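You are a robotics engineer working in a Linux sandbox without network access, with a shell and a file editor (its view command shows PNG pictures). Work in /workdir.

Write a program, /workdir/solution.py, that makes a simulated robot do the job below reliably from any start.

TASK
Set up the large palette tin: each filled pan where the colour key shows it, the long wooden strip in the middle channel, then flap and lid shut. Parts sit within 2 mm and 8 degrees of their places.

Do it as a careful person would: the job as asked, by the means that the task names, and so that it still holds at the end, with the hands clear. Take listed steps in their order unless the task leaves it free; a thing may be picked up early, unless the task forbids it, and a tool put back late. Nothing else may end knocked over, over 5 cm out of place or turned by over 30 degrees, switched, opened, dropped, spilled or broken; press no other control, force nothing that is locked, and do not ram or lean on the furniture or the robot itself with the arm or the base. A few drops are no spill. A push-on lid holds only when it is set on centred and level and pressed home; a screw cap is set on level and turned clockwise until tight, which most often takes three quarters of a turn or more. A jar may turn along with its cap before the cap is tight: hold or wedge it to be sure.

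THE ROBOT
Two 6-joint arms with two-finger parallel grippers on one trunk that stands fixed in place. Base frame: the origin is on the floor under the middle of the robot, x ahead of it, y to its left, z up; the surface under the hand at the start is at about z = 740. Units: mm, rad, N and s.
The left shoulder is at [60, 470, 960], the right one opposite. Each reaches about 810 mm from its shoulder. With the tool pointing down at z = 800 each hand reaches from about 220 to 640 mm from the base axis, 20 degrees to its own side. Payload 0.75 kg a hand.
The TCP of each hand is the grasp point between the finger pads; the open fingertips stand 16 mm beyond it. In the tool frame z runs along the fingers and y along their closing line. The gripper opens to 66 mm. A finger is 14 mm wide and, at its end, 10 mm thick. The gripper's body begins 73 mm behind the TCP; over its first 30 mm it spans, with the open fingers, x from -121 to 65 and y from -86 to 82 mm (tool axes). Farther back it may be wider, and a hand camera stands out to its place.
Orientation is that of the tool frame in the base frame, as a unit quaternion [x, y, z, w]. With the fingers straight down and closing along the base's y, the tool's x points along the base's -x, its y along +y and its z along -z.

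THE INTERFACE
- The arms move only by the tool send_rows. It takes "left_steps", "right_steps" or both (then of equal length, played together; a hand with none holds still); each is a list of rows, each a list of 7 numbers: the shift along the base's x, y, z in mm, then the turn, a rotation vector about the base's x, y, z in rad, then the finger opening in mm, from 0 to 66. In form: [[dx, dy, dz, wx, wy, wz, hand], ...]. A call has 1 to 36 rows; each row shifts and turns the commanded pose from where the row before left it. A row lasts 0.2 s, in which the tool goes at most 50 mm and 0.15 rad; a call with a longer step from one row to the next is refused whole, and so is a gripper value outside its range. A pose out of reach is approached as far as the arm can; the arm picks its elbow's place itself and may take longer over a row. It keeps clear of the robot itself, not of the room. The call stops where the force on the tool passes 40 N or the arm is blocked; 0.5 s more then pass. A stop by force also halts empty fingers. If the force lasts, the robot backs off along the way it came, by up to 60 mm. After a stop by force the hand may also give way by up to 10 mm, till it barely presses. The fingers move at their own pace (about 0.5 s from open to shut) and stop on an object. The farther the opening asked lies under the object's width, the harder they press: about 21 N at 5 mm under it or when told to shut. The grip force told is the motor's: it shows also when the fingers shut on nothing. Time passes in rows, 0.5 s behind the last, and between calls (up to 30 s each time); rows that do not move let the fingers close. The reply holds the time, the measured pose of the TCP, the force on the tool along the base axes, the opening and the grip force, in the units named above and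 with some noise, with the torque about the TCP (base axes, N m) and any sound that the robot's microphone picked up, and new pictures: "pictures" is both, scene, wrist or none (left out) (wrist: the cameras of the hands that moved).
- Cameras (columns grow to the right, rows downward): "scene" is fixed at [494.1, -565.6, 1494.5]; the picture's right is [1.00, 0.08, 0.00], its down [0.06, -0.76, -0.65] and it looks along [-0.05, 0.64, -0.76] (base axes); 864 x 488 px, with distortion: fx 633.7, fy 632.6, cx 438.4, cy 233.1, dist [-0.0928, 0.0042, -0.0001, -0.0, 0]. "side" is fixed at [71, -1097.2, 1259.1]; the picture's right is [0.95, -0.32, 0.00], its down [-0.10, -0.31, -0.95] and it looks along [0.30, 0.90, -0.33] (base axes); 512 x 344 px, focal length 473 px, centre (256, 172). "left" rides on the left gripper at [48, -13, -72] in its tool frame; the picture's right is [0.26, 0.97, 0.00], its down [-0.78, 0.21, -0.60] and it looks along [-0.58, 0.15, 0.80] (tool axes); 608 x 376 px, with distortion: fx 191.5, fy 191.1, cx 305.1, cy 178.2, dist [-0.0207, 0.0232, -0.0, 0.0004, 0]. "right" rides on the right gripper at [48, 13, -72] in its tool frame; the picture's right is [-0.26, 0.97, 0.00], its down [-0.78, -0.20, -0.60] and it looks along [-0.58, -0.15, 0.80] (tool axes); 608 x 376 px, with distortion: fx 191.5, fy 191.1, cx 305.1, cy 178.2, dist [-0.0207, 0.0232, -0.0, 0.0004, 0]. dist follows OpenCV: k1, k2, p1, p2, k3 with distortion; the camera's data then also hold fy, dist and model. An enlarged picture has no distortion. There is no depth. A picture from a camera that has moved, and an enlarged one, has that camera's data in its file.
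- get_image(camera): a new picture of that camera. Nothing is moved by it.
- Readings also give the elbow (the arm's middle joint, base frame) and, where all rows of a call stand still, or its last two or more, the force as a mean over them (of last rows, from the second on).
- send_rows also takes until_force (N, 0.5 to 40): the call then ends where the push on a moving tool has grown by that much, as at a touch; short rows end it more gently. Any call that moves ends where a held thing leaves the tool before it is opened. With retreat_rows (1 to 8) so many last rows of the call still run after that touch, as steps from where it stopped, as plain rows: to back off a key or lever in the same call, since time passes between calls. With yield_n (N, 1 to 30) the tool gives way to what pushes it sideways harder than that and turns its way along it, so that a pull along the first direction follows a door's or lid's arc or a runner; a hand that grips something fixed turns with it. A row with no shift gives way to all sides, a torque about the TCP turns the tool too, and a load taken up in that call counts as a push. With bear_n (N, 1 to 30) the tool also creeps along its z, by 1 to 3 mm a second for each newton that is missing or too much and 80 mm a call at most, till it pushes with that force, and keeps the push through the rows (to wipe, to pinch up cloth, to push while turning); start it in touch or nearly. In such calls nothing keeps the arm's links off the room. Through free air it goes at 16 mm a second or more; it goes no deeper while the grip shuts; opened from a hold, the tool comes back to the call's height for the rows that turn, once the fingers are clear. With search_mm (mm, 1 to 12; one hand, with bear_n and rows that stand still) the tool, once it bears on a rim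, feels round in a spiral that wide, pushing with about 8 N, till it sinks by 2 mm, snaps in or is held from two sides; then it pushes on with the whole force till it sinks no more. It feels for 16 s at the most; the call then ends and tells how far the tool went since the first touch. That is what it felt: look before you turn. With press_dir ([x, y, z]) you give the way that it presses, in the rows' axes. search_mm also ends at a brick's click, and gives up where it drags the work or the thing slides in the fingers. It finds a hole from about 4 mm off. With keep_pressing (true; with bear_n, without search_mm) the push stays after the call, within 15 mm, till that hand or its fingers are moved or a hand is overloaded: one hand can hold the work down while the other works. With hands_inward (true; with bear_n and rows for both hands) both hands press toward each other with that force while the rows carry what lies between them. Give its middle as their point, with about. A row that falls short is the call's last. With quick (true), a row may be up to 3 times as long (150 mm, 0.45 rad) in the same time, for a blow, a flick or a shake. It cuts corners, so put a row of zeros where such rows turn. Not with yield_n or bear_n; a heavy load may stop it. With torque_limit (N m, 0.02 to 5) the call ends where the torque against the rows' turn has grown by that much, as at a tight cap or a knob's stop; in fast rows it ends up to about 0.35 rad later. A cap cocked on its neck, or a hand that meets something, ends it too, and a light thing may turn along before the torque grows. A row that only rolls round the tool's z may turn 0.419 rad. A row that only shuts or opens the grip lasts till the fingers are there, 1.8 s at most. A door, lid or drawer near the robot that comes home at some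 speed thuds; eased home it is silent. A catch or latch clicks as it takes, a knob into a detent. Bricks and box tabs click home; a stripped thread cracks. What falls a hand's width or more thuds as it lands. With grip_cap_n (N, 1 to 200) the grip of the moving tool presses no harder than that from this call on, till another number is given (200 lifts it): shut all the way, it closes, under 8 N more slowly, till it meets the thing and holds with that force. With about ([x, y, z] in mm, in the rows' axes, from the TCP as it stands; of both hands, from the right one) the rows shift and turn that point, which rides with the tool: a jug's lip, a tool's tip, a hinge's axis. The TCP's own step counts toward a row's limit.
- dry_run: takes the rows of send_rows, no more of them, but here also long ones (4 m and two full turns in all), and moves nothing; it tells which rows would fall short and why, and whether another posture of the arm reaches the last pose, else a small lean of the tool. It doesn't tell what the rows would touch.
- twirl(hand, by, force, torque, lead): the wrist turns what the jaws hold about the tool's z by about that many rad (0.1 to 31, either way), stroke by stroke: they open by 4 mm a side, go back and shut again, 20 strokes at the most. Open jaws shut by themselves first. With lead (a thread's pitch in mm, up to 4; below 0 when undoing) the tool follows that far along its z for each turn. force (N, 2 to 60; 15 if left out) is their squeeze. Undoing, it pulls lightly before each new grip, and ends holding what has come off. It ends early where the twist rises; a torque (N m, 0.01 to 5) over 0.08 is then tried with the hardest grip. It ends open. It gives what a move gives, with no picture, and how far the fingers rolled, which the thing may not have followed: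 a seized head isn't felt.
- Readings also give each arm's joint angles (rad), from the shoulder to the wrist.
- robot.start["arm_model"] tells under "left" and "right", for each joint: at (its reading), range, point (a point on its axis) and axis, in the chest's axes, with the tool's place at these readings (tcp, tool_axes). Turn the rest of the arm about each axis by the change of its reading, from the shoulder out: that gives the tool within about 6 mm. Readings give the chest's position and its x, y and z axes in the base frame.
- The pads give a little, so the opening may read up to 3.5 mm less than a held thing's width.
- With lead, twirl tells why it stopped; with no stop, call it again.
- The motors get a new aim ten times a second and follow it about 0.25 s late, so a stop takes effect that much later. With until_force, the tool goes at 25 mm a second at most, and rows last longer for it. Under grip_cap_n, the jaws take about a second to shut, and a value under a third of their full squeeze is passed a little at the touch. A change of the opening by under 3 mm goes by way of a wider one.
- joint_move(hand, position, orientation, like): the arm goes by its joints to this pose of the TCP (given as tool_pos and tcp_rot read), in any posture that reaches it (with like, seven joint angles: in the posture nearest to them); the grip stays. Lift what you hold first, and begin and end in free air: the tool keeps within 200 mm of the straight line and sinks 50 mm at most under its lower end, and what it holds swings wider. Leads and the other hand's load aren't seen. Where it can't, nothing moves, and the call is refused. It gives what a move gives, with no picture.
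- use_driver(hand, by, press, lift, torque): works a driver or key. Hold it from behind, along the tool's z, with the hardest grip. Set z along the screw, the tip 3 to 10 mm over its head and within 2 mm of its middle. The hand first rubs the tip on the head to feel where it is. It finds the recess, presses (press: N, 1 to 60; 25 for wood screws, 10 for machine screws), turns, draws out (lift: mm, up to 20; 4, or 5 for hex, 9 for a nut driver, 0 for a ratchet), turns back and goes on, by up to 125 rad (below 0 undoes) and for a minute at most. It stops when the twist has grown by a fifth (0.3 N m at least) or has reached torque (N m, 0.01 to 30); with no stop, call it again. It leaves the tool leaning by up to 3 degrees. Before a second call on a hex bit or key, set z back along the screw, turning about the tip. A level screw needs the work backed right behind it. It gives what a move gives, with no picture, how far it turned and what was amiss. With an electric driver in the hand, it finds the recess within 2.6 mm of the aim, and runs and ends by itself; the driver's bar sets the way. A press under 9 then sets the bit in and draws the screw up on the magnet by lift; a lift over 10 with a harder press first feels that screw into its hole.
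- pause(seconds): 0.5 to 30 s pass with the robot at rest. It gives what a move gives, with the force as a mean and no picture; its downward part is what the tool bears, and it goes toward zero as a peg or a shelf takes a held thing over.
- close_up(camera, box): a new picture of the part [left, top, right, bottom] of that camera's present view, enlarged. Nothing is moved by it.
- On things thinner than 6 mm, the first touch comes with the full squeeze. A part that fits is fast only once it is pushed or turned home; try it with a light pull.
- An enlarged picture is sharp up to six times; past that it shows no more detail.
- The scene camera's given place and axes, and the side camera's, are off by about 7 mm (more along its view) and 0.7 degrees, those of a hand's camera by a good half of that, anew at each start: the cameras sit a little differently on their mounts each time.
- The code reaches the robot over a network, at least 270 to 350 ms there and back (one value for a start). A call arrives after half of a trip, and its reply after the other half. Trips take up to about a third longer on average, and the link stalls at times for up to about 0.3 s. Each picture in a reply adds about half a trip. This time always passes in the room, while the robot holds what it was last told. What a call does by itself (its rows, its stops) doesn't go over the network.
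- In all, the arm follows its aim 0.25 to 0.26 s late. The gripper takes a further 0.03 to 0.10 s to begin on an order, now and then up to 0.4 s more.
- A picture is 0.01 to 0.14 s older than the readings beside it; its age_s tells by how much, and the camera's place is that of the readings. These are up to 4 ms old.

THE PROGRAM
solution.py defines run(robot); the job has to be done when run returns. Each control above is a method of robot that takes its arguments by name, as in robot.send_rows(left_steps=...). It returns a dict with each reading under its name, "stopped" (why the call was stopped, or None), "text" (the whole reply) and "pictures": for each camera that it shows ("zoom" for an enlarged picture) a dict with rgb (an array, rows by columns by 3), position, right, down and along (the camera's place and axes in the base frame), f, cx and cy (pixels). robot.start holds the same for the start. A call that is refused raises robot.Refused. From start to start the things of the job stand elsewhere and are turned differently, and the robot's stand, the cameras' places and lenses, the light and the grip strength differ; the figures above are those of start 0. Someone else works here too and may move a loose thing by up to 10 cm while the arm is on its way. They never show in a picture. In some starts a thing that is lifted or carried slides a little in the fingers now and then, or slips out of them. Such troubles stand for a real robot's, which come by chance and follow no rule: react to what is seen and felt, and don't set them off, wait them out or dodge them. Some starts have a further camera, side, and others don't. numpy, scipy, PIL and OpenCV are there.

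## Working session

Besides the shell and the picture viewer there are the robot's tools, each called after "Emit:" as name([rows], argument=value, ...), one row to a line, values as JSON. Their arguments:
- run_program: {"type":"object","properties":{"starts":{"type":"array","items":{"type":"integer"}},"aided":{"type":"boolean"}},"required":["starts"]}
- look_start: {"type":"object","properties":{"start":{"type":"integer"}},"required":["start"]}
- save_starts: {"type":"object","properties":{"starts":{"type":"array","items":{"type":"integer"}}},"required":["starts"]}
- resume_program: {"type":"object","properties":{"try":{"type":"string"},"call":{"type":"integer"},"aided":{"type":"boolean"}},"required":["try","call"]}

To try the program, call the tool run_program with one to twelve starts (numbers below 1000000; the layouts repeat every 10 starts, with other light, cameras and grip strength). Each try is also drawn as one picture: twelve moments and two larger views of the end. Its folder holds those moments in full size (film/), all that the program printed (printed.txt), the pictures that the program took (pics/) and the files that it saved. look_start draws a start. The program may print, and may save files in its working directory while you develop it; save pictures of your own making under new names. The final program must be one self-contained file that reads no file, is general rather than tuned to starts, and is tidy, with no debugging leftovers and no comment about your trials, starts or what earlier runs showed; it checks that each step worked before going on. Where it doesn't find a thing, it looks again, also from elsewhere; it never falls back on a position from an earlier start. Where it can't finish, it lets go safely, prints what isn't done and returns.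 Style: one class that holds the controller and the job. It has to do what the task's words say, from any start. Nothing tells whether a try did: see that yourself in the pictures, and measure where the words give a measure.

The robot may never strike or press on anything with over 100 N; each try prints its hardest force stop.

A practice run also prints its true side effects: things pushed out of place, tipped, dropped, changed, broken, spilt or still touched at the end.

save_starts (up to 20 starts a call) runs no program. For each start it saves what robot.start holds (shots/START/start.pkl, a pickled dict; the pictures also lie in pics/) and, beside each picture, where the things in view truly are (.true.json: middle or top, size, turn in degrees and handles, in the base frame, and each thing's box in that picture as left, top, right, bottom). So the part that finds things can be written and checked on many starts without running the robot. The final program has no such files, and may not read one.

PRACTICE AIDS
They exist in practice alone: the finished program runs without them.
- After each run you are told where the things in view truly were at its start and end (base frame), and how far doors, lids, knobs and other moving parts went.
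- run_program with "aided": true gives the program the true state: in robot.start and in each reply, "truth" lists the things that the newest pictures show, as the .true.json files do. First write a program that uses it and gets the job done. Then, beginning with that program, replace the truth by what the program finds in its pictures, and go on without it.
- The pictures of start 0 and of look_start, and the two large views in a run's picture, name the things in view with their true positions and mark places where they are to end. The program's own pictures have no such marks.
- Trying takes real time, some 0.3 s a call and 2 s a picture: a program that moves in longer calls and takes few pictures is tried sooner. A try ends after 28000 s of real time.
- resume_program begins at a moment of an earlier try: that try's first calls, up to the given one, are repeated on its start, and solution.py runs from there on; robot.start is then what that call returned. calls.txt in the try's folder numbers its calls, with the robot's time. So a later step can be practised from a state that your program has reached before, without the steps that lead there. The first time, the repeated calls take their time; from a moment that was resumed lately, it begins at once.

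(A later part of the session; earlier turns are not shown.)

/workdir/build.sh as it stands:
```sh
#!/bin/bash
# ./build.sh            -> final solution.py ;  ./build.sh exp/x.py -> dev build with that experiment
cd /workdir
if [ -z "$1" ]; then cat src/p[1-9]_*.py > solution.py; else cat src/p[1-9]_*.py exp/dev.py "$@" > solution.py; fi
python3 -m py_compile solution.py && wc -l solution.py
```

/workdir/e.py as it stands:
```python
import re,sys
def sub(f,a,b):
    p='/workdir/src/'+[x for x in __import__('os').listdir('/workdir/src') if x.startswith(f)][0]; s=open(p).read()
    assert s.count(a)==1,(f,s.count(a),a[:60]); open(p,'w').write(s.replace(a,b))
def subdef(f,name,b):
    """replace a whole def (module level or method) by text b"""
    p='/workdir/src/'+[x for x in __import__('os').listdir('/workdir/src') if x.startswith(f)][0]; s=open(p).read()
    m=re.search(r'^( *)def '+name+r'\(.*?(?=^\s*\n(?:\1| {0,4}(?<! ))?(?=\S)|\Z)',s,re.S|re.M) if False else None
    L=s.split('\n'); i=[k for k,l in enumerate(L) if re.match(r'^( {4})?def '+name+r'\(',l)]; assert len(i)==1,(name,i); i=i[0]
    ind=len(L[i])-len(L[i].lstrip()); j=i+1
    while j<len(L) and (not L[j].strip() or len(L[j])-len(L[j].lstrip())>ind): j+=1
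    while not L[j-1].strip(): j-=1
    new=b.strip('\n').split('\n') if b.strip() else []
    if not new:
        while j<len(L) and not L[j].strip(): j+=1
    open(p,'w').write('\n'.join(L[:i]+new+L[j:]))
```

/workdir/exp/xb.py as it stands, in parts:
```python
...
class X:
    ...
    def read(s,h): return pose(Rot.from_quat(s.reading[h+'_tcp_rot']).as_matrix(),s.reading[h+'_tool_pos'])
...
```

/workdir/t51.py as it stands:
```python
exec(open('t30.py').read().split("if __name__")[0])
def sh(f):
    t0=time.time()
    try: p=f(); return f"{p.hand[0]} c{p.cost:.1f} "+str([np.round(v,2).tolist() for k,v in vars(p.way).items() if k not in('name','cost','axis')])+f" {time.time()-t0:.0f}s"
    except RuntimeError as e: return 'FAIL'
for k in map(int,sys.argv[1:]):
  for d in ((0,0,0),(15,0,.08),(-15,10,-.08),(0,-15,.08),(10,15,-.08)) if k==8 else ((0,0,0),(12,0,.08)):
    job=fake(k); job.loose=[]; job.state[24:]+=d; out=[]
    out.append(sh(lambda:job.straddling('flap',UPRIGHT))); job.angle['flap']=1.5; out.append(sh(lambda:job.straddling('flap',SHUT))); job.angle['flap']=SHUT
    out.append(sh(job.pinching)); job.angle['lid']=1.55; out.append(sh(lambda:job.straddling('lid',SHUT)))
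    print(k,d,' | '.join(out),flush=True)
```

```bash
cd /workdir && cat src/p8_leaves.py src/p9_job.py; cat exp/dev.py exp/y7.py; cat lg.sh
```

```text
    # ---- The flap and the lid ---------------------------------------------------------------------

    def leaf_plan(self, name, hand, steps):
        """A hand's way through these steps (leaf's angle, pose in the tin's frame, gap), with its cost.

        None if the arm can't follow them, or if the hand would touch anything but the leaf.
        """
        tin, other = self.tin(), "lid" if name == "flap" else "flap"
        fixed = moved(tin, (TIN_BODY, self.leaf_box(other))) + [part_box(t.pose, t.half) for t in self.loose]
        path = np.array([self.motors_for(hand, tin @ local) for _, local, _ in steps])
        if len(path) < 2 or not in_range(path) or np.abs(np.diff(path, axis=0)).max() > 0.7:
            return None
        for angle, local, gap in steps:
            if not (self.room_clear(tin @ local, gap, LOW_BODY + 4) and self.things_clear(tin @ local, gap, fixed, 0.5)
                    and body_clear(local, [self.leaf_box(name, angle)])):
                return None
        return SimpleNamespace(hand=hand, steps=steps, cost=max(awkwardness(q) for q in path))

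    def best_leaf_plan(self, name, ways, steps_of):
        """The plainest plan among these ways to handle a leaf."""
        best = None
        for way in ways:
            way.name = (name, self.angle[name] == 0, way.side, way.radius)
            way.cost += self.attempts[way.name]
        for way in sorted(ways, key=lambda way: way.cost):
            if best is not None and way.cost >= best.cost:
                break
            steps = steps_of(way)
            for plan in filter(None, (self.leaf_plan(name, hand, steps) for hand in HANDS)):
                if best is None or plan.cost + way.cost < best.cost:
                    best, plan.cost, plan.way = plan, plan.cost + way.cost, way
        if best is None:
            raise RuntimeError(f"neither hand can swing the {name}")
        return best

    def straddling(self, name, end):
        """The plan to swing a leaf to an angle, its side edge lying on the lower of the open fingers.

        From lying open, the leaf has room under it for a fingertip alone. So the hand leans far, and crowds
        the edge as it goes, lest that creep off.
        """
        raising = self.angle[name] == 0

        def steps_of(way):
            steps, depth = [], 26.0
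            for angle in np.linspace(self.angle[name], end, round(abs(end - self.angle[name]) / 0.1) + 2):
                resting = 1 if raising else min(1, abs(angle - np.pi / 2) / 0.45)
                while depth > 5:
                    t, gap = straddle(name, way, angle, depth, 56 * raising, resting)
                    fingers = finger_boxes(t, gap)
                    if (gap <= OPEN and min(corners(box)[:, 2].min() for box in fingers[:2]) > 1
                            and separation(fingers, [TIN_BODY]) > 1.5):
                        steps.append((angle, shifted(t, (0, -way.side * 8 * angle * raising, 0)), gap))
                        break
                    depth -= 0.6 if depth < 14 else 2
            return steps

        leans = (0.76, 0.68, 0.6) if raising else (0.58, 0.5, 0.7)
        ways = [SimpleNamespace(side=side, radius=radius, flip=flip, roll=roll,
                                axis=unit((np.tan(skew), -side * np.sin(lean), -np.cos(lean))),
                                cost=abs(radius - 70) / 40 + 2 * (1 - roll) + 2 * abs(skew) + 8 * abs(lean - leans[0]))
                for side, radius, flip, roll, skew, lean in product(
                    (1, -1), (70, 82, 56, 42), (1, -1), (1, 0.7), (0, 0.2, -0.2, 0.4, -0.4), leans)]
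        return self.best_leaf_plan(name, ways, steps_of)

    def pinching(self):
        """The plan to raise the lid by its side wall, for it lies too low to get a finger under it."""
        def steps_of(way):
            return [(u * UPRIGHT, pinch(way, u * UPRIGHT, way.first + u * (way.last - way.first)), 16)
                    for u in np.linspace(0, 1, 18)]

        ways = [SimpleNamespace(side=side, radius=radius, heading=heading, first=first, last=last, lean=lean,
                                cost=abs(radius - 80) / 15 + 2 * abs(first - 0.1) + 2 * abs(last - 1.3) + 5 * lean)
                for side, radius, heading, first, last, lean in product(
                    (1, -1), (80, 62, 45), (0, np.pi), (0.1, 0.3, 0.5), (1.3, 1.15, 0.95, 0.8), (0, 0.15, 0.3))]
        return self.best_leaf_plan("lid", ways, steps_of)

    def approach(self, plan, offset):
        """Take a hand to where its plan starts, but for an offset, and check the tin's place from there.

        Returns whether it got there and the tin still stands where the plan has it.
        """
        tin, (_, first, _) = self.tin(), plan.steps[0]
        self.attempts[plan.way.name] += 1
        if not self.travel(plan.hand, shifted(tin @ first, offset)):
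            return False
        view = self.view_of(plan.hand, square(self.tool(plan.hand) @ pose(position=FINGERTIP), 90, 110))
        self.see_tin(view)
        return np.linalg.norm((self.tin() @ first - tin @ first)[:3, 3]) < 8

    def play(self, plan, gaps):
        """Take the hand through a plan's steps, with or without their gaps."""
        path = [self.motors_for(plan.hand, self.tin() @ local) for _, local, _ in plan.steps]
        return self.follow(plan.hand, path, 3, [gap for _, _, gap in plan.steps] if gaps else ())

    def withdraw(self, hand):
        """Draw the fingers back along their length, off a leaf."""
        self.go(hand, self.tool(hand) @ pose(position=(0, 0, -45)), step=6)

    def raise_leaf(self, name):
        """Stand a leaf up: the flap on a finger, the lid in a pinch so light that it can turn. Returns the hand."""
        plan = self.pinching() if name == "lid" else self.straddling(name, UPRIGHT)
        hand, (_, first, gap) = plan.hand, plan.steps[0]
        aside = self.tin()[:3, 1] * 9 * plan.way.side * (name == "flap")
        self.gap[hand] = gap
        if self.approach(plan, aside + 36 * UP):
            if self.reach_down(hand, shifted(self.tin() @ first, aside), 12, 1.5):
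                if name == "flap":
                    self.go(hand, self.tin() @ first, step=3)
                else:
                    self.set_gap(hand, 0, grip_cap_n=2)
                self.play(plan, gaps=False)
                self.set_gap(hand, OPEN if name == "flap" else 22, grip_cap_n=200)
                self.angle[name] = UPRIGHT
            self.withdraw(hand)
        return hand

    def lower_leaf(self, name, end):
        """Ease a standing leaf to an angle between the open fingers. Returns the hand."""
        plan = self.straddling(name, end)
        hand, first, last = plan.hand, plan.steps[0][1], plan.steps[-1][1]
        self.gap[hand] = 56
        if self.approach(plan, -58 * (self.tin() @ first)[:3, 2]) and self.go(hand, self.tin() @ first, step=8):
            self.play(plan, gaps=True)
            self.angle[name] = end
            if end == UPRIGHT:
                self.set_gap(hand, 40)
                self.withdraw(hand)
            else:
                self.go(hand, self.tin() @ shifted(last, (0, 14 * plan.way.side, -6 * (end > 0))), step=1.5)
                self.rise(hand)
        return hand

    def leaf_angle(self, view, tin, name):
        """A leaf's angle, as a view along its hinge shows it."""
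        edges = LEAF_EDGES[name, 0.0]
        if share_met(view, tin, edges[np.abs(edges[:, 0, 0]) > 60]) > 0.4:
            return 0.0
        if name == "flap" and share_met(view, tin, LEAF_EDGES[name, SHUT]) > share_met(view, tin, self.tray_edges()):
            return SHUT
        return standing_angle(view, tin, name)

    def see_leaf(self, hand, name):
        """Note where the tin is and at what angle a leaf is. A lid that hides the flap from all sides is shut."""
        self.angle[name], tin = UPRIGHT, self.tin()
        middle = tin @ pose(position=(0.3 * LEAVES[name].hinge[0], 0, 30))
        bearing = self.bearing(hand, middle[:3, 3])
        along = bearing + wrap(yaw_of(tin) + np.pi / 2 - bearing, np.pi)
        for distance, turn in ((310, 0), (380, 0.3), (380, -0.3)):
            if self.look_from(hand, middle[:3, 3] + 20 * rz(along)[:, 0], distance, along + turn, 0.35):
                view = self.view_of(hand, square(middle, 0.45 * distance, 0.35 * distance), margin=3)
                seen = self.see_tin(view, search=True)
                if seen is not None:
                    self.angle[name] = self.leaf_angle(view, seen, name)
                    return
        if name == "flap":
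            raise RuntimeError("the flap could not be made out")
        self.angle[name] = SHUT

    def set_leaf(self, name, goal):
        """Bring a leaf to lie open, to stand or to lie shut."""
        for _ in range(8):
            if abs(self.angle[name] - goal) < 0.4:
                return
            if self.angle[name] == SHUT:
                break
            hand = self.raise_leaf(name) if self.angle[name] == 0 else self.lower_leaf(name, goal)
            if name == "lid" and self.clicked:
                self.angle[name] = SHUT
            else:
                self.see_leaf(hand, name)
        raise RuntimeError(f"the {name} could not be swung")

    def press_lid(self):
        """Press the shut lid home near its free edge, and harder as long as its catch hasn't been heard."""
        point = apply(self.tin() @ swing("lid", SHUT), (LEAVES["lid"].high[0] - 28, 0, LEAVES["lid"].low[2]))
        touch = self.touch(point, np.zeros(3), 0.0, [])
        for depth in (PRESS, 2 * PRESS, 3 * PRESS) if touch else ():
            self.press(touch, depth)
            if self.clicked:
                return
        raise RuntimeError("the lid's catch was not heard to take")

    # ---- The job ----------------------------------------------------------------------------------

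    def due(self):
        """The known parts whose turn it is: the pans, and the strip once they are all in."""
        pans_in = all(place in self.seated for place in self.key)
        return [thing for thing in self.loose if thing.place is not None and self.attempts[thing.place] < 20
                and (thing.half == PAN or pans_in)]

    def under_flap(self, thing):
        _, low, high = self.leaf_box("flap", 0)
        return on_table(thing.pose) and separation([part_box(thing.pose, thing.half)],
                                                   [(self.tin(), low * (1, 1, 0), high)]) < 6

    def next_move(self):
        """The next part to handle and its move, or None. What lies astray in the tin comes first."""
        due = self.due()
        astray = [thing for thing in due if not on_table(thing.pose)]
        in_the_open = [thing for thing in due if not self.under_flap(thing)]
        waiting = [part_box(thing.pose, thing.half) for thing in in_the_open if thing.half == PAN]
        in_the_way = [thing for thing in self.loose if thing.half == STRIP and self.attempts[thing.place] < 3
                      and waiting and separation([part_box(thing.pose, STRIP)], waiting) < 14]
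        for things, plan in ((astray, self.homing_move), (astray, self.seating_move), (astray, self.relay_move),
                             (astray, self.freeing_move), (due, self.seating_move), (due, self.relay_move),
                             (in_the_way, self.relay_move), (in_the_open + in_the_way, self.freeing_move)):
            moves = []
            for thing in things:
                move = plan(thing)
                if move is not None:
                    moves.append((thing, move))
                    if move.cost < 2.5:
                        break
            if moves:
                return min(moves, key=lambda pair: pair[1].cost)
        return None

    def carry_out(self, thing, move):
        """Make a move, and see where the part has come to lie. If it takes many, something unseen may be in the way."""
        self.attempts.update((thing.place, move.name))
        move.action(thing, move)
        self.follow_up(move.hand, thing)
        if thing.place not in self.seated and self.attempts[thing.place] % 4 == 0:
            self.survey()

    def follow_up(self, hand, thing):
        """Find a part where it should be, or else wherever it is."""
        self.forget(thing)
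        local, inside = apply(inverse(self.tin()), thing.pose[:3, 3]), self.in_tin(thing.pose)
        found = self.locate(hand, thing, thing.pose[:3, 3])
        if inside and not found:
            self.find_tin(hand)
            found = self.locate(hand, thing, apply(self.tin(), local))
        if not found:
            self.survey()
            self.search_on_tin(thing)

    def search_on_tin(self, thing):
        """Look for a missing part in the tin and on its leaves."""
        for x, y in product((0, -97, 105), (-40, 40)):
            point = apply(self.tin(), (x, y, 0))
            if self.known(thing.place) or self.locate(self.nearest(point), thing, point):
                return

    def search_everywhere(self):
        """Look farther out on the table, and on the tin, for the parts that are missing."""
        self.survey(lanes=(260, 90))
        for place in SEATS:
            half = STRIP if place == "strip" else PAN
            self.search_on_tin(SimpleNamespace(place=place, half=half, tint=self.key.get(place, 0)))

    def clear_under_flap(self):
        """Stand the flap up, move what lies under it out into the open, and lay it back."""
        if all(map(self.known, SEATS)) and not any(map(self.under_flap, self.loose)):
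            return
        self.set_leaf("flap", UPRIGHT)
        self.survey()
        for _ in range(12):
            covered = [thing for thing in self.loose if thing.place is not None and self.under_flap(thing)]
            moves = ((thing, plan(thing)) for plan in (self.relay_move, self.freeing_move) for thing in covered)
            choice = next((pair for pair in moves if pair[1] is not None), None)
            if choice is None:
                break
            self.carry_out(*choice)
        self.set_leaf("flap", 0.0)

    def all_sit(self):
        """Whether every part is in its place, by a fresh look at them all."""
        if len(self.seated) == len(SEATS):
            hand = self.nearest(self.tin()[:3, 3])
            views = self.two_views(hand, apply(self.tin(), (0, 0, 14)), 85)
            for thing in list(self.seated.values()):
                thing.pose = self.seat(thing.place)
                if not views or self.fit_seated(views, thing).share < 0.75:
                    self.follow_up(hand, thing)
        return len(self.seated) == len(SEATS)

    def fill(self):
        """Put the pans and then the strip into the tin."""
        remedies = [self.clear_under_flap, self.search_everywhere] * 3
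        while not self.all_sit():
            choice = self.next_move()
            if choice is not None:
                self.carry_out(*choice)
            elif remedies:
                remedies.pop(0)()
            else:
                raise RuntimeError("some parts could not be found or seated")

    def prepare(self):
        """Calibrate both arms, read the key and find the parts."""
        for hand in HANDS:
            self.anchor(hand, PARKED[hand])
        for hand in HANDS:
            self.calibrate(hand)
        self.read_key()
        self.survey()

    def shut(self):
        """Shut the flap and then the lid."""
        self.set_leaf("flap", SHUT)
        self.clicked = False
        self.set_leaf("lid", SHUT)
        self.press_lid()

    def undone(self):
        """What is still to do, in words."""
        left = [f"pan {place + 1} of the key is not in its place" for place in range(len(SLOTS))
                if place not in self.seated]
        left += [] if "strip" in self.seated else ["the strip is not in its channel"]
        return left + [f"the {name} is not shut" for name in LEAVES if self.angle[name] != SHUT]

    def leave(self):
        """Set down what is held, and take both hands clear."""
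        for hand in sorted(HANDS, key=self.parked):
            if self.held[hand] is not None:
                self.put_aside(hand)
            self.set_gap(hand, OPEN, grip_cap_n=200)
            self.park(hand)

    def work(self):
        """Do the job, or as much of it as can be done, and tell what is left."""
        for steps in ((self.prepare, self.fill, self.shut), (self.leave,)):
            try:
                for step in steps:
                    step()
            except (RuntimeError, self.robot.Refused) as trouble:
                print("Stopped:", trouble)
        print("Not done: " + "; ".join(self.undone()) if self.undone() else "The tin is filled and shut.")


def run(robot):
    PaletteJob(robot).work()


import pickle, time as _time, traceback
np.set_printoptions(precision=1, suppress=True, linewidth=170)
LOG = []
_out = open('dev.txt', 'w')
_print = print
def print(*a): _print(*a, file=_out, flush=True)
_fit_pose = fit_pose


class Spy:
    def __init__(s, robot): s.now = None; s.r = robot; s.start = robot.start; s.Refused = robot.Refused; s.n = 0; s.truth = {}; s.last = None; s.take(robot.start)
    def take(s, r):
        if r.get('truth'): s.now = r['truth']
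    def __getattr__(s, k):
        f = getattr(s.r, k)
        def g(**a):
            s.n += 1; r = f(**a); s.take(r); s.last = r
            if r.get('stopped') or 'out of reach' in r['text']: print('  !! call', s.n, k, r.get('stopped'), r['text'][:300].replace('\n', ' | '))
            snd = [l for l in r['text'].split('\n') if 'sound' in l.lower() or 'heard' in l.lower()]
            if snd: print('  ~ call', s.n, snd)
            return r
        return g


class Dev(PaletteJob):
    def __init__(s, robot):
        super().__init__(Spy(robot))
    def say(s, *a): print(f"[{s.reading['time']:.0f}s #{s.robot.n}]", *a)
    def view_of(s, hand, points, margin=1.5):
        v = super().view_of(hand, points, margin); v.n = s.robot.n
        LOG.append(dict(n=v.n, hand=hand, motors=v.motors, state=s.state.copy(), gap=s.reading[hand + '_finger_gap'], angle=dict(s.angle),
                        seated=list(s.seated), held=s.held[hand] and dict(vars(s.held[hand])), truth=getattr(s.robot, 'now', None), points=np.array(points)))
        return v
    def dump(s):
        pickle.dump(dict(log=LOG, state=s.state, doubt=s.doubt, mount=s.nominal_mount, shoulder=s.shoulder, key=s.key, ground=s.ground.astype(np.float16), bare=s.bare,
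                         loose=[vars(t) for t in s.loose], foot=s.card_foot), open('log.pkl', 'wb'))


def run(robot):
    job = DEV(robot)
    try: job.experiment()
    except Exception: print(traceback.format_exc()[-1500:]); _print('EXC')
    finally: job.dump()


SH = []
_resembles = resembles
def resembles(view, fit, thing):
    SH.append((round(float(fit.share), 2), int(fit.count))); return _resembles(view, fit, thing)
def d6(d): return f"{d[:3, 3]} {rotvec(d) * 57.3}"


class DEV(Dev):
    SHOTS = True
    def carry_out(s, thing, move):
        if hasattr(move, 'way'):
            s.way = move.way
            s.say('MOVE', thing.place, thing.pose[:3, 3], move.hand, 'w', move.way.width, 'lean', move.way.lean, 'x %.0f' % move.way.hold[0, 3], 'gap', move.gap, 'c %.1f' % move.cost, 'seat' if move.seating else move.target[:2, 3])
        else:
            s.say('DRAG', thing.place, thing.pose[:3, 3], move.name, 'c %.1f' % move.cost, (move.last - move.first)[:3, 3])
        super().carry_out(thing, move)
    def pick(s, thing, move):
        ok = super().pick(thing, move)
        if not ok: s.say('  pick failed', s.reading[move.hand + '_finger_gap'])
        return ok
    def refit(s, hand, thing, at):
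        r = super().refit(hand, thing, at)
        if r is None: s.say('  refit None', SH[-1])
        elif np.abs(difference(r, at)[:3]).max() > 3 or SH[-1][0] < 0.8: s.say('  refit', difference(r, at)[:3], SH[-1])
        return r
    def reach_down(s, hand, end, *a):
        ok = super().reach_down(hand, end, *a)
        if not ok: s.say('  reach_down failed %.1f' % s.too_high(hand, end))
        return ok
    def settle(s, *a, **k):
        ok = super().settle(*a, **k)
        if not ok: s.say('  settle failed')
        return ok
    def travel(s, hand, end):
        ok = super().travel(hand, end)
        if not ok: s.say('  travel failed', end[:3, 3])
        return ok
    def check_hold(s, hand):
        old = s.held[hand].hold; super().check_hold(hand); d = inverse(old) @ s.held[hand].hold
        if old is s.held[hand].hold: s.say('  hold unseen')
        elif np.abs(d[:3, 3]).max() > 0.7 or np.abs(rotvec(d)).max() > 0.04: s.say('  hold', d6(d))
    def tin_near(s, hand, place):
        r = super().tin_near(hand, place); s.near = r
        if r is None: s.say('  tin not seen', s.tf)
        return r
    def see_tin(s, view, search=False):
        n, old = s.stands, s.stands and s.tin(); r = super().see_tin(view, search)
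        if s.stands != n: s.say('  NEW STAND', s.state[-3:] * (1, 1, 57.3), n and difference(s.tin(), old)[:2])
        return r
    def fit_tin(s, *a):
        f = super().fit_tin(*a); s.tf = (round(float(f.share), 2), int(f.count)); return f
    def two_views(s, *a):
        n = s.robot.n; r = super().two_views(*a)
        if len(r) < 2 or s.robot.n - n > 5: s.say('  two_views', len(r), s.robot.n - n, s.tf)
        return r
    def press(s, touch, depth=PRESS):
        s.say('  press', touch.name, depth); super().press(touch, depth)
    def rise(s, hand, gap=None):
        if s.gap[hand] == 0: s.say('  tip', apply(inverse(s.tin()) @ s.tool(hand), FINGERTIP), s.reading[hand + '_ft_force'])
        return super().rise(hand, gap)
    def find_tin(s, hand):
        s.say('  find_tin', hand); super().find_tin(hand)
    def let_go(s, hand, opening):
        th = s.held[hand]
        if opening < 10:
            d = inverse((s.tin() if s.near is None else s.near) @ SEATS[th.place]) @ s.tool(hand) @ th.hold; d = min(both_ways(d), key=lambda t: -t[0, 0])
            s.say('  release', d6(d))
        super().let_go(hand, opening)
    def put_aside(s, hand):
        s.say('  PUT ASIDE', s.holding(hand)); super().put_aside(hand)
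    def locate(s, hand, thing, point):
        r = super().locate(hand, thing, point)
        s.say('  locate', thing.place, r, 'SEATED' if thing.place in s.seated else r and (d6(s.off_seat(thing)) if s.in_tin(thing.pose) else thing.pose[:3, 3]), SH[-1:])
        return r
    def survey(s, *a, **k):
        super().survey(*a, **k); s.say('SURVEY', len(s.loose), [t.place for t in s.loose], 'foot', s.card_foot, 'dt', [t.place is not None and t.half == PAN and round(float(np.linalg.norm(t.tint - s.key[t.place]))) for t in s.loose])
    def play(s, plan, gaps):
        s.say('LEAF', plan.hand, 'c %.1f' % plan.cost, {k: v if k == 'name' else np.round(v, 2).tolist() for k, v in vars(plan.way).items()}, difference(s.tool(plan.hand), s.tin() @ plan.steps[0][1])[:3], s.reading[plan.hand + '_finger_gap'], 'F', s.reading[plan.hand + '_finger_force'])
        r = super().play(plan, gaps); s.say('   after', s.reading[plan.hand + '_finger_gap'], s.reading[plan.hand + '_finger_force']); s.shot(); return r
    def see_leaf(s, hand, name):
        super().see_leaf(hand, name); s.say('  see_leaf', name, '%.0f' % np.degrees(s.angle[name]), s.tf); s.shot()
    def all_sit(s):
        n = len(s.seated); r = super().all_sit()
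        if n == 15: s.say('ALL_SIT', r); s.shot()
        return r
    def shot(s):
        if s.SHOTS:
            r = s.robot.close_up(camera='scene', box=[250, 90, 630, 370]); s.say('   shot', [(t.get('now'), t['centre'], t.get('yaw')) for t in r.get('truth') or [] if 'tin' in t['name']])
    def experiment(s):
        s.work(); s.shot(); s.say('DONE')
#!/bin/bash
# condensed dev log
for f in runs/$1*/dev.txt; do echo "== $f"; cut -c1-${2:-170} $f | grep -v "release\|  tip\|shot\|MOVE [0-9].*seat\|SEATED \[(0.[89]\|SEATED \[(1.0\|LEAF\|after\|find_tin\|press (\|MOVE.*\]$\|locate [0-9]* True \[.*740. \]" | grep -v "hold \[.\{0,2\}[01]\.. .\{0,2\}[01]\.. .\{0,2\}[01]\.[0-9 ]\] \[.\{0,2\}[0-3]\.. .\{0,2\}[0-3]\.. "; done
```

```bash
cd /workdir && python3 - <<'E'
exec(open('/workdir/e.py').read())
sub('p3','@cache\n@cache\n','@cache\n')
E
./build.sh && (python3 t51.py 0 1 2 3 4 > my/t51a.txt 2>&1 & python3 t51.py 5 6 7 8 9 > my/t51b.txt 2>&1; wait; cat my/t51a.txt my/t51b.txt | sed 's/\[[^]]*\]//g' | cut -c1-150); ./build.sh exp/y7.py
```

```text
2088 solution.py
0 (0, 0, 0) r c0.0  0s | r c0.0  0s | r c0.5  0s | l c0.0  0s
0 (12, 0, 0.08) r c0.0  0s | r c0.0  0s | r c0.9  0s | l c0.0  0s
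1 (0, 0, 0) r c0.1  0s | l c0.0  0s | r c0.5  0s | l c0.0  0s
1 (12, 0, 0.08) r c0.0  0s | l c0.0  0s | r c0.9  0s | l c0.0  0s
2 (0, 0, 0) r c0.0  0s | r c0.0  0s | r c0.4  0s | r c0.0  0s
2 (12, 0, 0.08) r c0.0  0s | r c0.0  0s | r c0.4  0s | r c0.0  0s
3 (0, 0, 0) r c0.0  0s | r c0.0  0s | r c0.5  0s | r c0.0  0s
3 (12, 0, 0.08) r c0.0  0s | r c0.0  0s | r c0.7  0s | r c0.0  0s
4 (0, 0, 0) r c0.1  0s | l c0.0  0s | r c0.5  0s | l c0.0  0s
4 (12, 0, 0.08) r c0.0  0s | r c0.0  0s | r c0.6  0s | r c0.0  0s
5 (0, 0, 0) l c0.0  0s | l c0.0  0s | r c0.8  0s | l c0.0  0s
5 (12, 0, 0.08) l c0.1  0s | l c0.0  0s | r c1.1  0s | l c0.0  0s
6 (0, 0, 0) l c0.0  0s | l c0.0  0s | l c0.7  0s | l c0.0  0s
6 (12, 0, 0.08) l c0.0  0s | l c0.0  0s | l c0.8  0s | l c0.0  0s
7 (0, 0, 0) r c0.1  0s | l c0.0  0s | l c0.8  0s | l c0.0  0s
7 (12, 0, 0.08) r c0.0  0s | r c0.0  0s | l c0.8  0s | r c0.0  0s
8 (0, 0, 0) r c0.2  0s | r c0.3  0s | r c2.9  1s | r c0.0  0s
8 (15, 0, 0.08) l c0.0  0s | r c0.0  0s | r c2.7  1s | r c0.0  0s
8 (-15, 10, -0.08) r c0.4  0s | l c0.0  0s | l c2.1  1s | r c0.0  0s
8 (0, -15, 0.08) r c0.0  0s | r c0.3  0s | r c1.7  0s | r c0.0  0s
8 (10, 15, -0.08) l c0.0  0s | r c0.0  0s | l c2.4  1s | r c0.0  0s
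9 (0, 0, 0) r c0.1  0s | l c0.0  0s | r c0.3  0s | l c0.0  0s
9 (12, 0, 0.08) r c0.0  0s | r c0.0  0s | r c0.6  0s | r c0.0  0s
2225 solution.py
```

Emit:
run_program(starts=[37,47,40,43,44,45], aided=true)

```text
start 37: the program ran to its end; ended at 126 s after 53 calls; force stops 0; side effects: none; picture: runs/027_start37/film.png
truly, at the start (base frame, mm): large palette tin middle [420.0, -5.0, 748.0], turned -90.0 degrees; filled pan middle [263.0, 197.0, 745.0], turned -87.0 degrees; filled pan middle [573.0, -119.0, 745.0], turned 104.0 degrees; filled pan middle [332.0, 52.0, 745.0], turned -166.0 degrees; filled pan middle [292.0, -96.0, 745.0], turned -1.0 degrees; filled pan middle [405.0, -134.0, 745.0], turned -91.0 degrees; filled pan middle [386.0, 145.0, 745.0], turned 122.0 degrees; filled pan middle [261.0, 38.0, 745.0], turned 101.0 degrees; filled pan middle [313.0, 102.0, 745.0], turned 21.0 degrees; filled pan middle [554.0, 179.0, 745.0], turned 135.0 degrees; filled pan middle [494.0, -173.0, 745.0], turned -51.0 degrees; filled pan middle [288.0, -184.0, 745.0], turned -6.0 degrees; filled pan middle [514.0, -120.0, 745.0], turned -102.0 degrees; filled pan middle [339.0, -163.0, 745.0], turned 159.0 degrees; filled pan middle [281.0, 155.0, 745.0], turned 83.0 degrees; long wooden strip middle [493.0, 128.0, 745.0], turned 7.0 degrees
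truly, at the end (base frame, mm): large palette tin middle [420.0, -5.0, 748.0], turned -90.0 degrees; filled pan middle [263.0, 197.0, 745.0], turned -87.0 degrees; filled pan middle [573.0, -119.0, 745.0], turned 104.0 degrees; filled pan middle [332.0, 52.0, 745.0], turned -166.0 degrees; filled pan middle [292.0, -96.0, 745.0], turned -1.0 degrees; filled pan middle [373.0, -204.0, 745.0], turned -101.0 degrees; filled pan middle [386.0, 145.0, 745.0], turned 122.0 degrees; filled pan middle [261.0, 38.0, 745.0], turned 101.0 degrees; filled pan middle [313.0, 102.0, 745.0], turned 21.0 degrees; filled pan middle [554.0, 179.0, 745.0], turned 135.0 degrees; filled pan middle [494.0, -173.0, 745.0], turned -51.0 degrees; filled pan middle [288.0, -184.0, 745.0], turned -6.0 degrees; filled pan middle [514.0, -120.0, 745.0], turned -102.0 degrees; filled pan middle [339.0, -163.0, 745.0], turned 159.0 degrees; filled pan middle [281.0, 155.0, 745.0], turned 83.0 degrees; long wooden strip middle [493.0, 128.0, 745.0], turned 7.0 degrees
EXC

start 47: the program ran to its end; ended at 1515 s after 629 calls; force stops 0; side effects: none; picture: runs/027_start47/film.png
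truly, at the start (base frame, mm): large palette tin middle [420.0, -5.0, 748.0], turned -90.0 degrees; filled pan middle [263.0, 197.0, 745.0], turned -87.0 degrees; filled pan middle [573.0, -118.0, 745.0], turned 104.0 degrees; filled pan middle [332.0, 52.0, 745.0], turned -166.0 degrees; filled pan middle [292.0, -95.0, 745.0], turned 0.0 degrees; filled pan middle [405.0, -134.0, 745.0], turned -91.0 degrees; filled pan middle [386.0, 145.0, 745.0], turned 122.0 degrees; filled pan middle [261.0, 38.0, 745.0], turned 101.0 degrees; filled pan middle [313.0, 102.0, 745.0], turned 21.0 degrees; filled pan middle [554.0, 180.0, 745.0], turned 135.0 degrees; filled pan middle [494.0, -173.0, 745.0], turned -51.0 degrees; filled pan middle [288.0, -184.0, 745.0], turned -6.0 degrees; filled pan middle [514.0, -119.0, 745.0], turned -102.0 degrees; filled pan middle [339.0, -163.0, 745.0], turned 159.0 degrees; filled pan middle [281.0, 155.0, 745.0], turned 83.0 degrees; long wooden strip middle [493.0, 128.0, 745.0], turned 7.0 degrees
truly, at the end (base frame, mm): large palette tin middle [420.0, -1.0, 748.0], turned -88.0 degrees; filled pan middle [443.0, 64.0, 748.0], turned 92.0 degrees; filled pan middle [444.0, 43.0, 748.0], turned 92.0 degrees; filled pan middle [445.0, 0.0, 748.0], turned 92.0 degrees; filled pan middle [446.0, -22.0, 748.0], turned 92.0 degrees; filled pan middle [447.0, -44.0, 748.0], turned 92.0 degrees; filled pan middle [447.0, -65.0, 748.0], turned 92.0 degrees; filled pan middle [392.0, 62.0, 748.0], turned 92.0 degrees; filled pan middle [394.0, 41.0, 748.0], turned 92.0 degrees; filled pan middle [395.0, 19.0, 748.0], turned -88.0 degrees; filled pan middle [395.0, -2.0, 748.0], turned 92.0 degrees; filled pan middle [396.0,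 -24.0, 748.0], turned -88.0 degrees; filled pan middle [397.0, -45.0, 748.0], turned 92.0 degrees; filled pan middle [397.0, -67.0, 748.0], turned 92.0 degrees; long wooden strip middle [420.0, -2.0, 748.0], turned -88.0 degrees; thumb nut middle [295.0, -359.0, 746.0], turned -90.0 degrees

start 40: the program ran to its end; ended at 1534 s after 650 calls; force stops 0; side effects: none; picture: runs/027_start40/film.png
truly, at the start (base frame, mm): large palette tin middle [434.0, -51.0, 748.0], turned -89.0 degrees; filled pan middle [250.0, 48.0, 745.0], turned 48.0 degrees; filled pan middle [331.0, -127.0, 745.0], turned 157.0 degrees; filled pan middle [441.0, 114.0, 745.0], turned -149.0 degrees; filled pan middle [284.0, -80.0, 745.0], turned 42.0 degrees; filled pan middle [522.0, -162.0, 745.0], turned -85.0 degrees; filled pan middle [285.0, -204.0, 745.0], turned 85.0 degrees; filled pan middle [305.0, -4.0, 745.0], turned -85.0 degrees; filled pan middle [269.0, 125.0, 745.0], turned -70.0 degrees; filled pan middle [323.0, 79.0, 745.0], turned -160.0 degrees; filled pan middle [460.0, -169.0, 745.0], turned -65.0 degrees; filled pan middle [433.0, -227.0, 745.0], turned 94.0 degrees; filled pan middle [580.0, -189.0, 745.0], turned 66.0 degrees; filled pan middle [380.0, -179.0, 745.0], turned -61.0 degrees; filled pan middle [563.0, 106.0, 745.0], turned 106.0 degrees; long wooden strip middle [444.0, 67.0, 745.0], turned 3.0 degrees
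truly, at the end (base frame, mm): large palette tin middle [434.0, -55.0, 748.0], turned -90.0 degrees; filled pan middle [459.0, 10.0, 748.0], turned -90.0 degrees; filled pan middle [459.0, -33.0, 748.0], turned -90.0 degrees; filled pan middle [458.0, -55.0, 748.0], turned -90.0 degrees; filled pan middle [458.0, -76.0, 748.0], turned -90.0 degrees; filled pan middle [459.0, -98.0, 748.0], turned 90.0 degrees; filled pan middle [458.0, -120.0, 748.0], turned 90.0 degrees; filled pan middle [408.0, 10.0, 748.0], turned -90.0 degrees; filled pan middle [408.0, -11.0, 748.0], turned 90.0 degrees; filled pan middle [408.0, -33.0, 748.0], turned 90.0 degrees; filled pan middle [408.0, -54.0, 748.0], turned 90.0 degrees; filled pan middle [408.0, -76.0, 748.0], turned 90.0 degrees; filled pan middle [408.0, -98.0, 748.0], turned -90.0 degrees; filled pan middle [408.0, -119.0, 748.0], turned -90.0 degrees; long wooden strip middle [434.0, -54.0, 748.0], turned -90.0 degrees; thumb nut middle [295.0, -353.0, 746.0], turned -90.0 degrees

start 43: the program ran to its end; ended at 1544 s after 635 calls; force stops 0; side effects: none; picture: runs/027_start43/film.png
truly, at the start (base frame, mm): large palette tin middle [450.0, -108.0, 748.0], turned -89.0 degrees; filled pan middle [351.0, 53.0, 745.0], turned 96.0 degrees; filled pan middle [476.0, 58.0, 745.0], turned 82.0 degrees; filled pan middle [331.0, -7.0, 745.0], turned -47.0 degrees; filled pan middle [460.0, -285.0, 745.0], turned -161.0 degrees; filled pan middle [561.0, -204.0, 745.0], turned -75.0 degrees; filled pan middle [423.0, -231.0, 745.0], turned 166.0 degrees; filled pan middle [605.0, 63.0, 745.0], turned -35.0 degrees; filled pan middle [304.0, 97.0, 745.0], turned -169.0 degrees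; filled pan middle [418.0, 69.0, 745.0], turned 142.0 degrees; filled pan middle [512.0, -284.0, 745.0], turned 140.0 degrees; filled pan middle [351.0, -193.0, 745.0], turned -81.0 degrees; filled pan middle [626.0, -284.0, 745.0], turned 171.0 degrees; filled pan middle [565.0, -260.0, 745.0], turned 163.0 degrees; filled pan middle [542.0, 73.0, 745.0], turned -148.0 degrees; long wooden strip middle [555.0, 6.0, 745.0], turned -1.0 degrees
truly, at the end (base frame, mm): large palette tin middle [453.0, -105.0, 748.0], turned -90.0 degrees; filled pan middle [478.0, -41.0, 748.0], turned 90.0 degrees; filled pan middle [478.0, -63.0, 748.0], turned 90.0 degrees; filled pan middle [478.0, -84.0, 748.0], turned 90.0 degrees; filled pan middle [477.0, -106.0, 748.0], turned 90.0 degrees; filled pan middle [478.0, -127.0, 748.0], turned 90.0 degrees; filled pan middle [478.0, -149.0, 748.0], turned 89.0 degrees; filled pan middle [477.0, -171.0, 748.0], turned 90.0 degrees; filled pan middle [428.0, -41.0, 748.0], turned 90.0 degrees; filled pan middle [428.0, -62.0, 748.0], turned 90.0 degrees; filled pan middle [428.0, -84.0, 748.0], turned 90.0 degrees; filled pan middle [427.0, -105.0, 748.0], turned -91.0 degrees; filled pan middle [427.0, -127.0, 748.0], turned -90.0 degrees; filled pan middle [427.0, -149.0, 748.0], turned 90.0 degrees; filled pan middle [427.0, -170.0, 748.0], turned 90.0 degrees; long wooden strip middle [453.0, -106.0, 748.0], turned -90.0 degrees

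start 44: the program ran to its end; ended at 1567 s after 621 calls; force stops 0; side effects: none; picture: runs/027_start44/film.png
truly, at the start (base frame, mm): large palette tin middle [420.0, -55.0, 748.0], turned -90.0 degrees; filled pan middle [270.0, 103.0, 745.0], turned 103.0 degrees; filled pan middle [385.0, -179.0, 745.0], turned -88.0 degrees; filled pan middle [430.0, 148.0, 745.0], turned 91.0 degrees; filled pan middle [269.0, -198.0, 745.0], turned -144.0 degrees; filled pan middle [514.0, -182.0, 745.0], turned -64.0 degrees; filled pan middle [447.0, -216.0, 745.0], turned 159.0 degrees; filled pan middle [488.0, 142.0, 745.0], turned 94.0 degrees; filled pan middle [587.0, -153.0, 745.0], turned -54.0 degrees; filled pan middle [573.0, -238.0, 745.0], turned -27.0 degrees; filled pan middle [333.0, -135.0, 745.0], turned 144.0 degrees; filled pan middle [306.0, -246.0, 745.0], turned 72.0 degrees; filled pan middle [243.0, -279.0, 745.0], turned 98.0 degrees; filled pan middle [602.0, -16.0, 745.0], turned -67.0 degrees; long wooden strip middle [516.0, 63.0, 745.0], turned 0.0 degrees; large tin flap middle [323.0, -55.0, 757.0], turned to 180.0 degrees (shut 0.0, open 180.0)
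truly, at the end (base frame, mm): large palette tin middle [419.0, -51.0, 748.0], turned -92.0 degrees; filled pan middle [447.0, 12.0, 748.0], turned -92.0 degrees; filled pan middle [446.0, -9.0, 748.0], turned 89.0 degrees; filled pan middle [445.0, -30.0, 748.0], turned 89.0 degrees; filled pan middle [444.0, -52.0, 748.0], turned 87.0 degrees; filled pan middle [443.0, -74.0, 748.0], turned 88.0 degrees; filled pan middle [442.0, -95.0, 748.0], turned 88.0 degrees; filled pan middle [442.0, -117.0, 748.0], turned 87.0 degrees; filled pan middle [396.0, 14.0, 748.0], turned 88.0 degrees; filled pan middle [396.0, -7.0, 748.0], turned -92.0 degrees; filled pan middle [394.0, -29.0, 748.0], turned -92.0 degrees; filled pan middle [394.0, -51.0, 748.0], turned 88.0 degrees; filled pan middle [393.0, -72.0, 748.0], turned -92.0 degrees; filled pan middle [393.0, -94.0, 748.0], turned 88.0 degrees; filled pan middle [605.0, -35.0, 749.0], turned -77.0 degrees; long wooden strip middle [516.0, 63.0, 745.0], turned 0.0 degrees
truly, parts that move: large tin flap turns from 0 (shut) to 180 (open) degrees: 180 at the start, 93.4 to 180 on the way, 180 at the end; large tin lid turns from 0 (shut) to 180 (open) degrees: 180 at the start, 180 to 180 on the way, 180 at the end

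start 45: the program ran to its end; ended at 1453 s after 584 calls; force stops 0; side effects: none; picture: runs/027_start45/film.png
truly, at the start (base frame, mm): large palette tin middle [439.0, -4.0, 748.0], turned -95.0 degrees; filled pan middle [269.0, 122.0, 745.0], turned -175.0 degrees; filled pan middle [318.0, -127.0, 745.0], turned 146.0 degrees; filled pan middle [578.0, 174.0, 745.0], turned 156.0 degrees; filled pan middle [291.0, -12.0, 745.0], turned -171.0 degrees; filled pan middle [500.0, -137.0, 745.0], turned -106.0 degrees; filled pan middle [393.0, -182.0, 745.0], turned -23.0 degrees; filled pan middle [413.0, 176.0, 745.0], turned -67.0 degrees; filled pan middle [332.0, 196.0, 745.0], turned -144.0 degrees; filled pan middle [327.0, 113.0, 745.0], turned 64.0 degrees; filled pan middle [498.0, -187.0, 745.0], turned 23.0 degrees; filled pan middle [425.0, -128.0, 745.0], turned -108.0 degrees; filled pan middle [449.0, -187.0, 745.0], turned 44.0 degrees; filled pan middle [584.0, -154.0, 745.0], turned -88.0 degrees; filled pan middle [464.0, 177.0, 745.0], turned -29.0 degrees; long wooden strip middle [491.0, 119.0, 745.0], turned -4.0 degrees
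truly, at the end (base frame, mm): large palette tin middle [440.0, -5.0, 748.0], turned -97.0 degrees; filled pan middle [472.0, 57.0, 748.0], turned -97.0 degrees; filled pan middle [470.0, 35.0, 748.0], turned 83.0 degrees; filled pan middle [467.0, 14.0, 748.0], turned -96.0 degrees; filled pan middle [465.0, -8.0, 748.0], turned -96.0 degrees; filled pan middle [462.0, -29.0, 748.0], turned -97.0 degrees; filled pan middle [459.0, -51.0, 748.0], turned 84.0 degrees; filled pan middle [458.0, -72.0, 748.0], turned 83.0 degrees; filled pan middle [422.0, 62.0, 748.0], turned -97.0 degrees; filled pan middle [420.0, 41.0, 748.0], turned 84.0 degrees; filled pan middle [417.0, 20.0, 748.0], turned 83.0 degrees; filled pan middle [415.0, -2.0, 748.0], turned -96.0 degrees; filled pan middle [412.0, -24.0, 748.0], turned 83.0 degrees; filled pan middle [410.0, -45.0, 748.0], turned -96.0 degrees; filled pan middle [408.0, -66.0, 748.0], turned -97.0 degrees; long wooden strip middle [440.0, -4.0, 748.0], turned -96.0 degrees
```

```bash
cd /workdir && cat runs/027_start37/dev.txt | cut -c1-200; ./lg.sh 027_start44 200
```

```text
[4s #2]   find_tin left
[8s #4]   NEW STAND [425.2   0.1   0.6] 0
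[32s #15]   find_tin right
[68s #31]   find_tin right
[115s #50] SURVEY 14 [11, 2, 12, 5, 4, 'strip', 0, 1, 8, 6, 7, 3, 13, 10] foot 618.0 dt [7, 9, 5, 2, 6, False, 7, 6, 4, 5, 2, 7, 7, 6]
[115s #50] MOVE 11 [ 403.3 -138.4  740. ] right w 19.0 lean -14 x -2 gap 31.0 c 0.4 seat
Traceback (most recent call last):
  File "solution.py", line 2131, in run
    try: job.experiment()
         ~~~~~~~~~~~~~~^^
  File "solution.py", line 2225, in experiment
    s.work(); s.shot(); s.say('DONE')
    ~~~~~~^^
  File "solution.py", line 2081, in work
    step()
    ~~~~^^
  File "solution.py", line 2039, in fill
    self.carry_out(*choice)
    ~~~~~~~~~~~~~~^^^^^^^^^
  File "solution.py", line 2151, in carry_out
    super().carry_out(thing, move)
    ~~~~~~~~~~~~~~~~~^^^^^^^^^^^^^
  File "solution.py", line 1976, in carry_out
    move.action(thing, move)
    ~~~~~~~~~~~^^^^^^^^^^^^^
  File "solution.py", line 1732, in transfer
    if self.pick(thing, move):
       ~~~~~~~~~^^^^^^^^^^^^^
  File "solution.py", line 2153, in pick
    ok = super().pick(thing, move)
  File "solution.py", line 1625, in pick
    source = self.refit(hand, thing, move.source) if self.travel(hand, over(move.source @ inverse(hold))) else None
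             ~~~~~~~~~~^^^^^^^^^^^^^^^^^^^^^^^^^^
  File "solution.py", line 2158, in refit
    if r is None: s.say('  refit None', SH[-1])
                                        ~~^^^^
IndexError: list index out of range

== runs/027_start44/dev.txt
[7s #4]   NEW STAND [421.4 -55.3   0.3] 0
[123s #50] SURVEY 13 [9, 8, 10, 12, 0, 11, 7, 1, 2, 'strip', 4, 5, 6] foot 638.0 dt [11, 11, 14, 11, 3, 11, 9, 4, 7, False, 4, 3, 4]
[184s #77]   refit None (0.86, 283)
[184s #77]   pick failed 31.1
[191s #81]   locate 8 False False [(0.0, 0)]
[244s #100] SURVEY 12 [12, 0, 11, 2, 7, 8, 1, 'strip', 10, 4, 5, 6] foot 642.0 dt [11, 3, 11, 7, 8, 8, 4, False, 13, 5, 4, 5]
[372s #153]   hold [ 1.6 -0.   2. ] [-0.  -1.5  0.1]
[434s #178]   hold [-0.   0.9  1. ] [ 4.6 -5.1  0.7]
[610s #250]   hold [ 0.7  0.4 -0. ] [ 2.9 -8.4  1.6]
[726s #301] DRAG 1 [ 592.6 -146.8  740. ] ('right', 0, 0.4) c 0.6 [-27.7 -11.5   0. ]
[798s #332] DRAG 6 [606.2  -8.  740. ] ('right', 2, 0.8) c 6.1 [ 17.2 -41.6   0. ]
[825s #342] DRAG 6 [607.6 -10.8 740. ] ('right', 2, 0.8) c 6.3 [  0. -90.   0.]
[852s #351]   locate 6 False False [(0.0, 0)]
[902s #370] SURVEY 2 ['strip', 6] foot 642.0 dt [False, 4]
[902s #370] DRAG 6 [608.1 -10.6 740. ] ('right', 2, 0.8) c 6.5 [  0. -65.   0.]
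[937s #381]   locate 6 True [172.2  92.4   4.8] [ -4.3   4.6 -89.5] [(0.47, 115)]
[976s #394]   NEW STAND [424.1 -47.5  -1. ] [-1.3  2.1]
[976s #394]   see_leaf flap 86 (0.96, 275)
[1035s #419] SURVEY 4 [6, 13, 3, 'strip'] foot 642.0 dt [4, 11, 6, False]
[1132s #450]   travel failed [343.4  68.1 884.8]
[1132s #450]   travel failed [343.9  68.7 884.8]
[1132s #450]   travel failed [342.7  67.6 884.8]
[1176s #463]   see_leaf flap 0 (0.97, 276)
[1378s #546] SURVEY 2 [6, 'strip'] foot 642.0 dt [4, False]
[1467s #581] SURVEY 2 [6, 'strip'] foot 642.0 dt [4, False]
[1555s #616] SURVEY 2 [6, 'strip'] foot 642.0 dt [4, False]
Stopped: some parts could not be found or seated
Not done: pan 7 of the key is not in its place; the strip is not in its channel; the flap is not shut; the lid is not shut
[1566s #621] DONE
```

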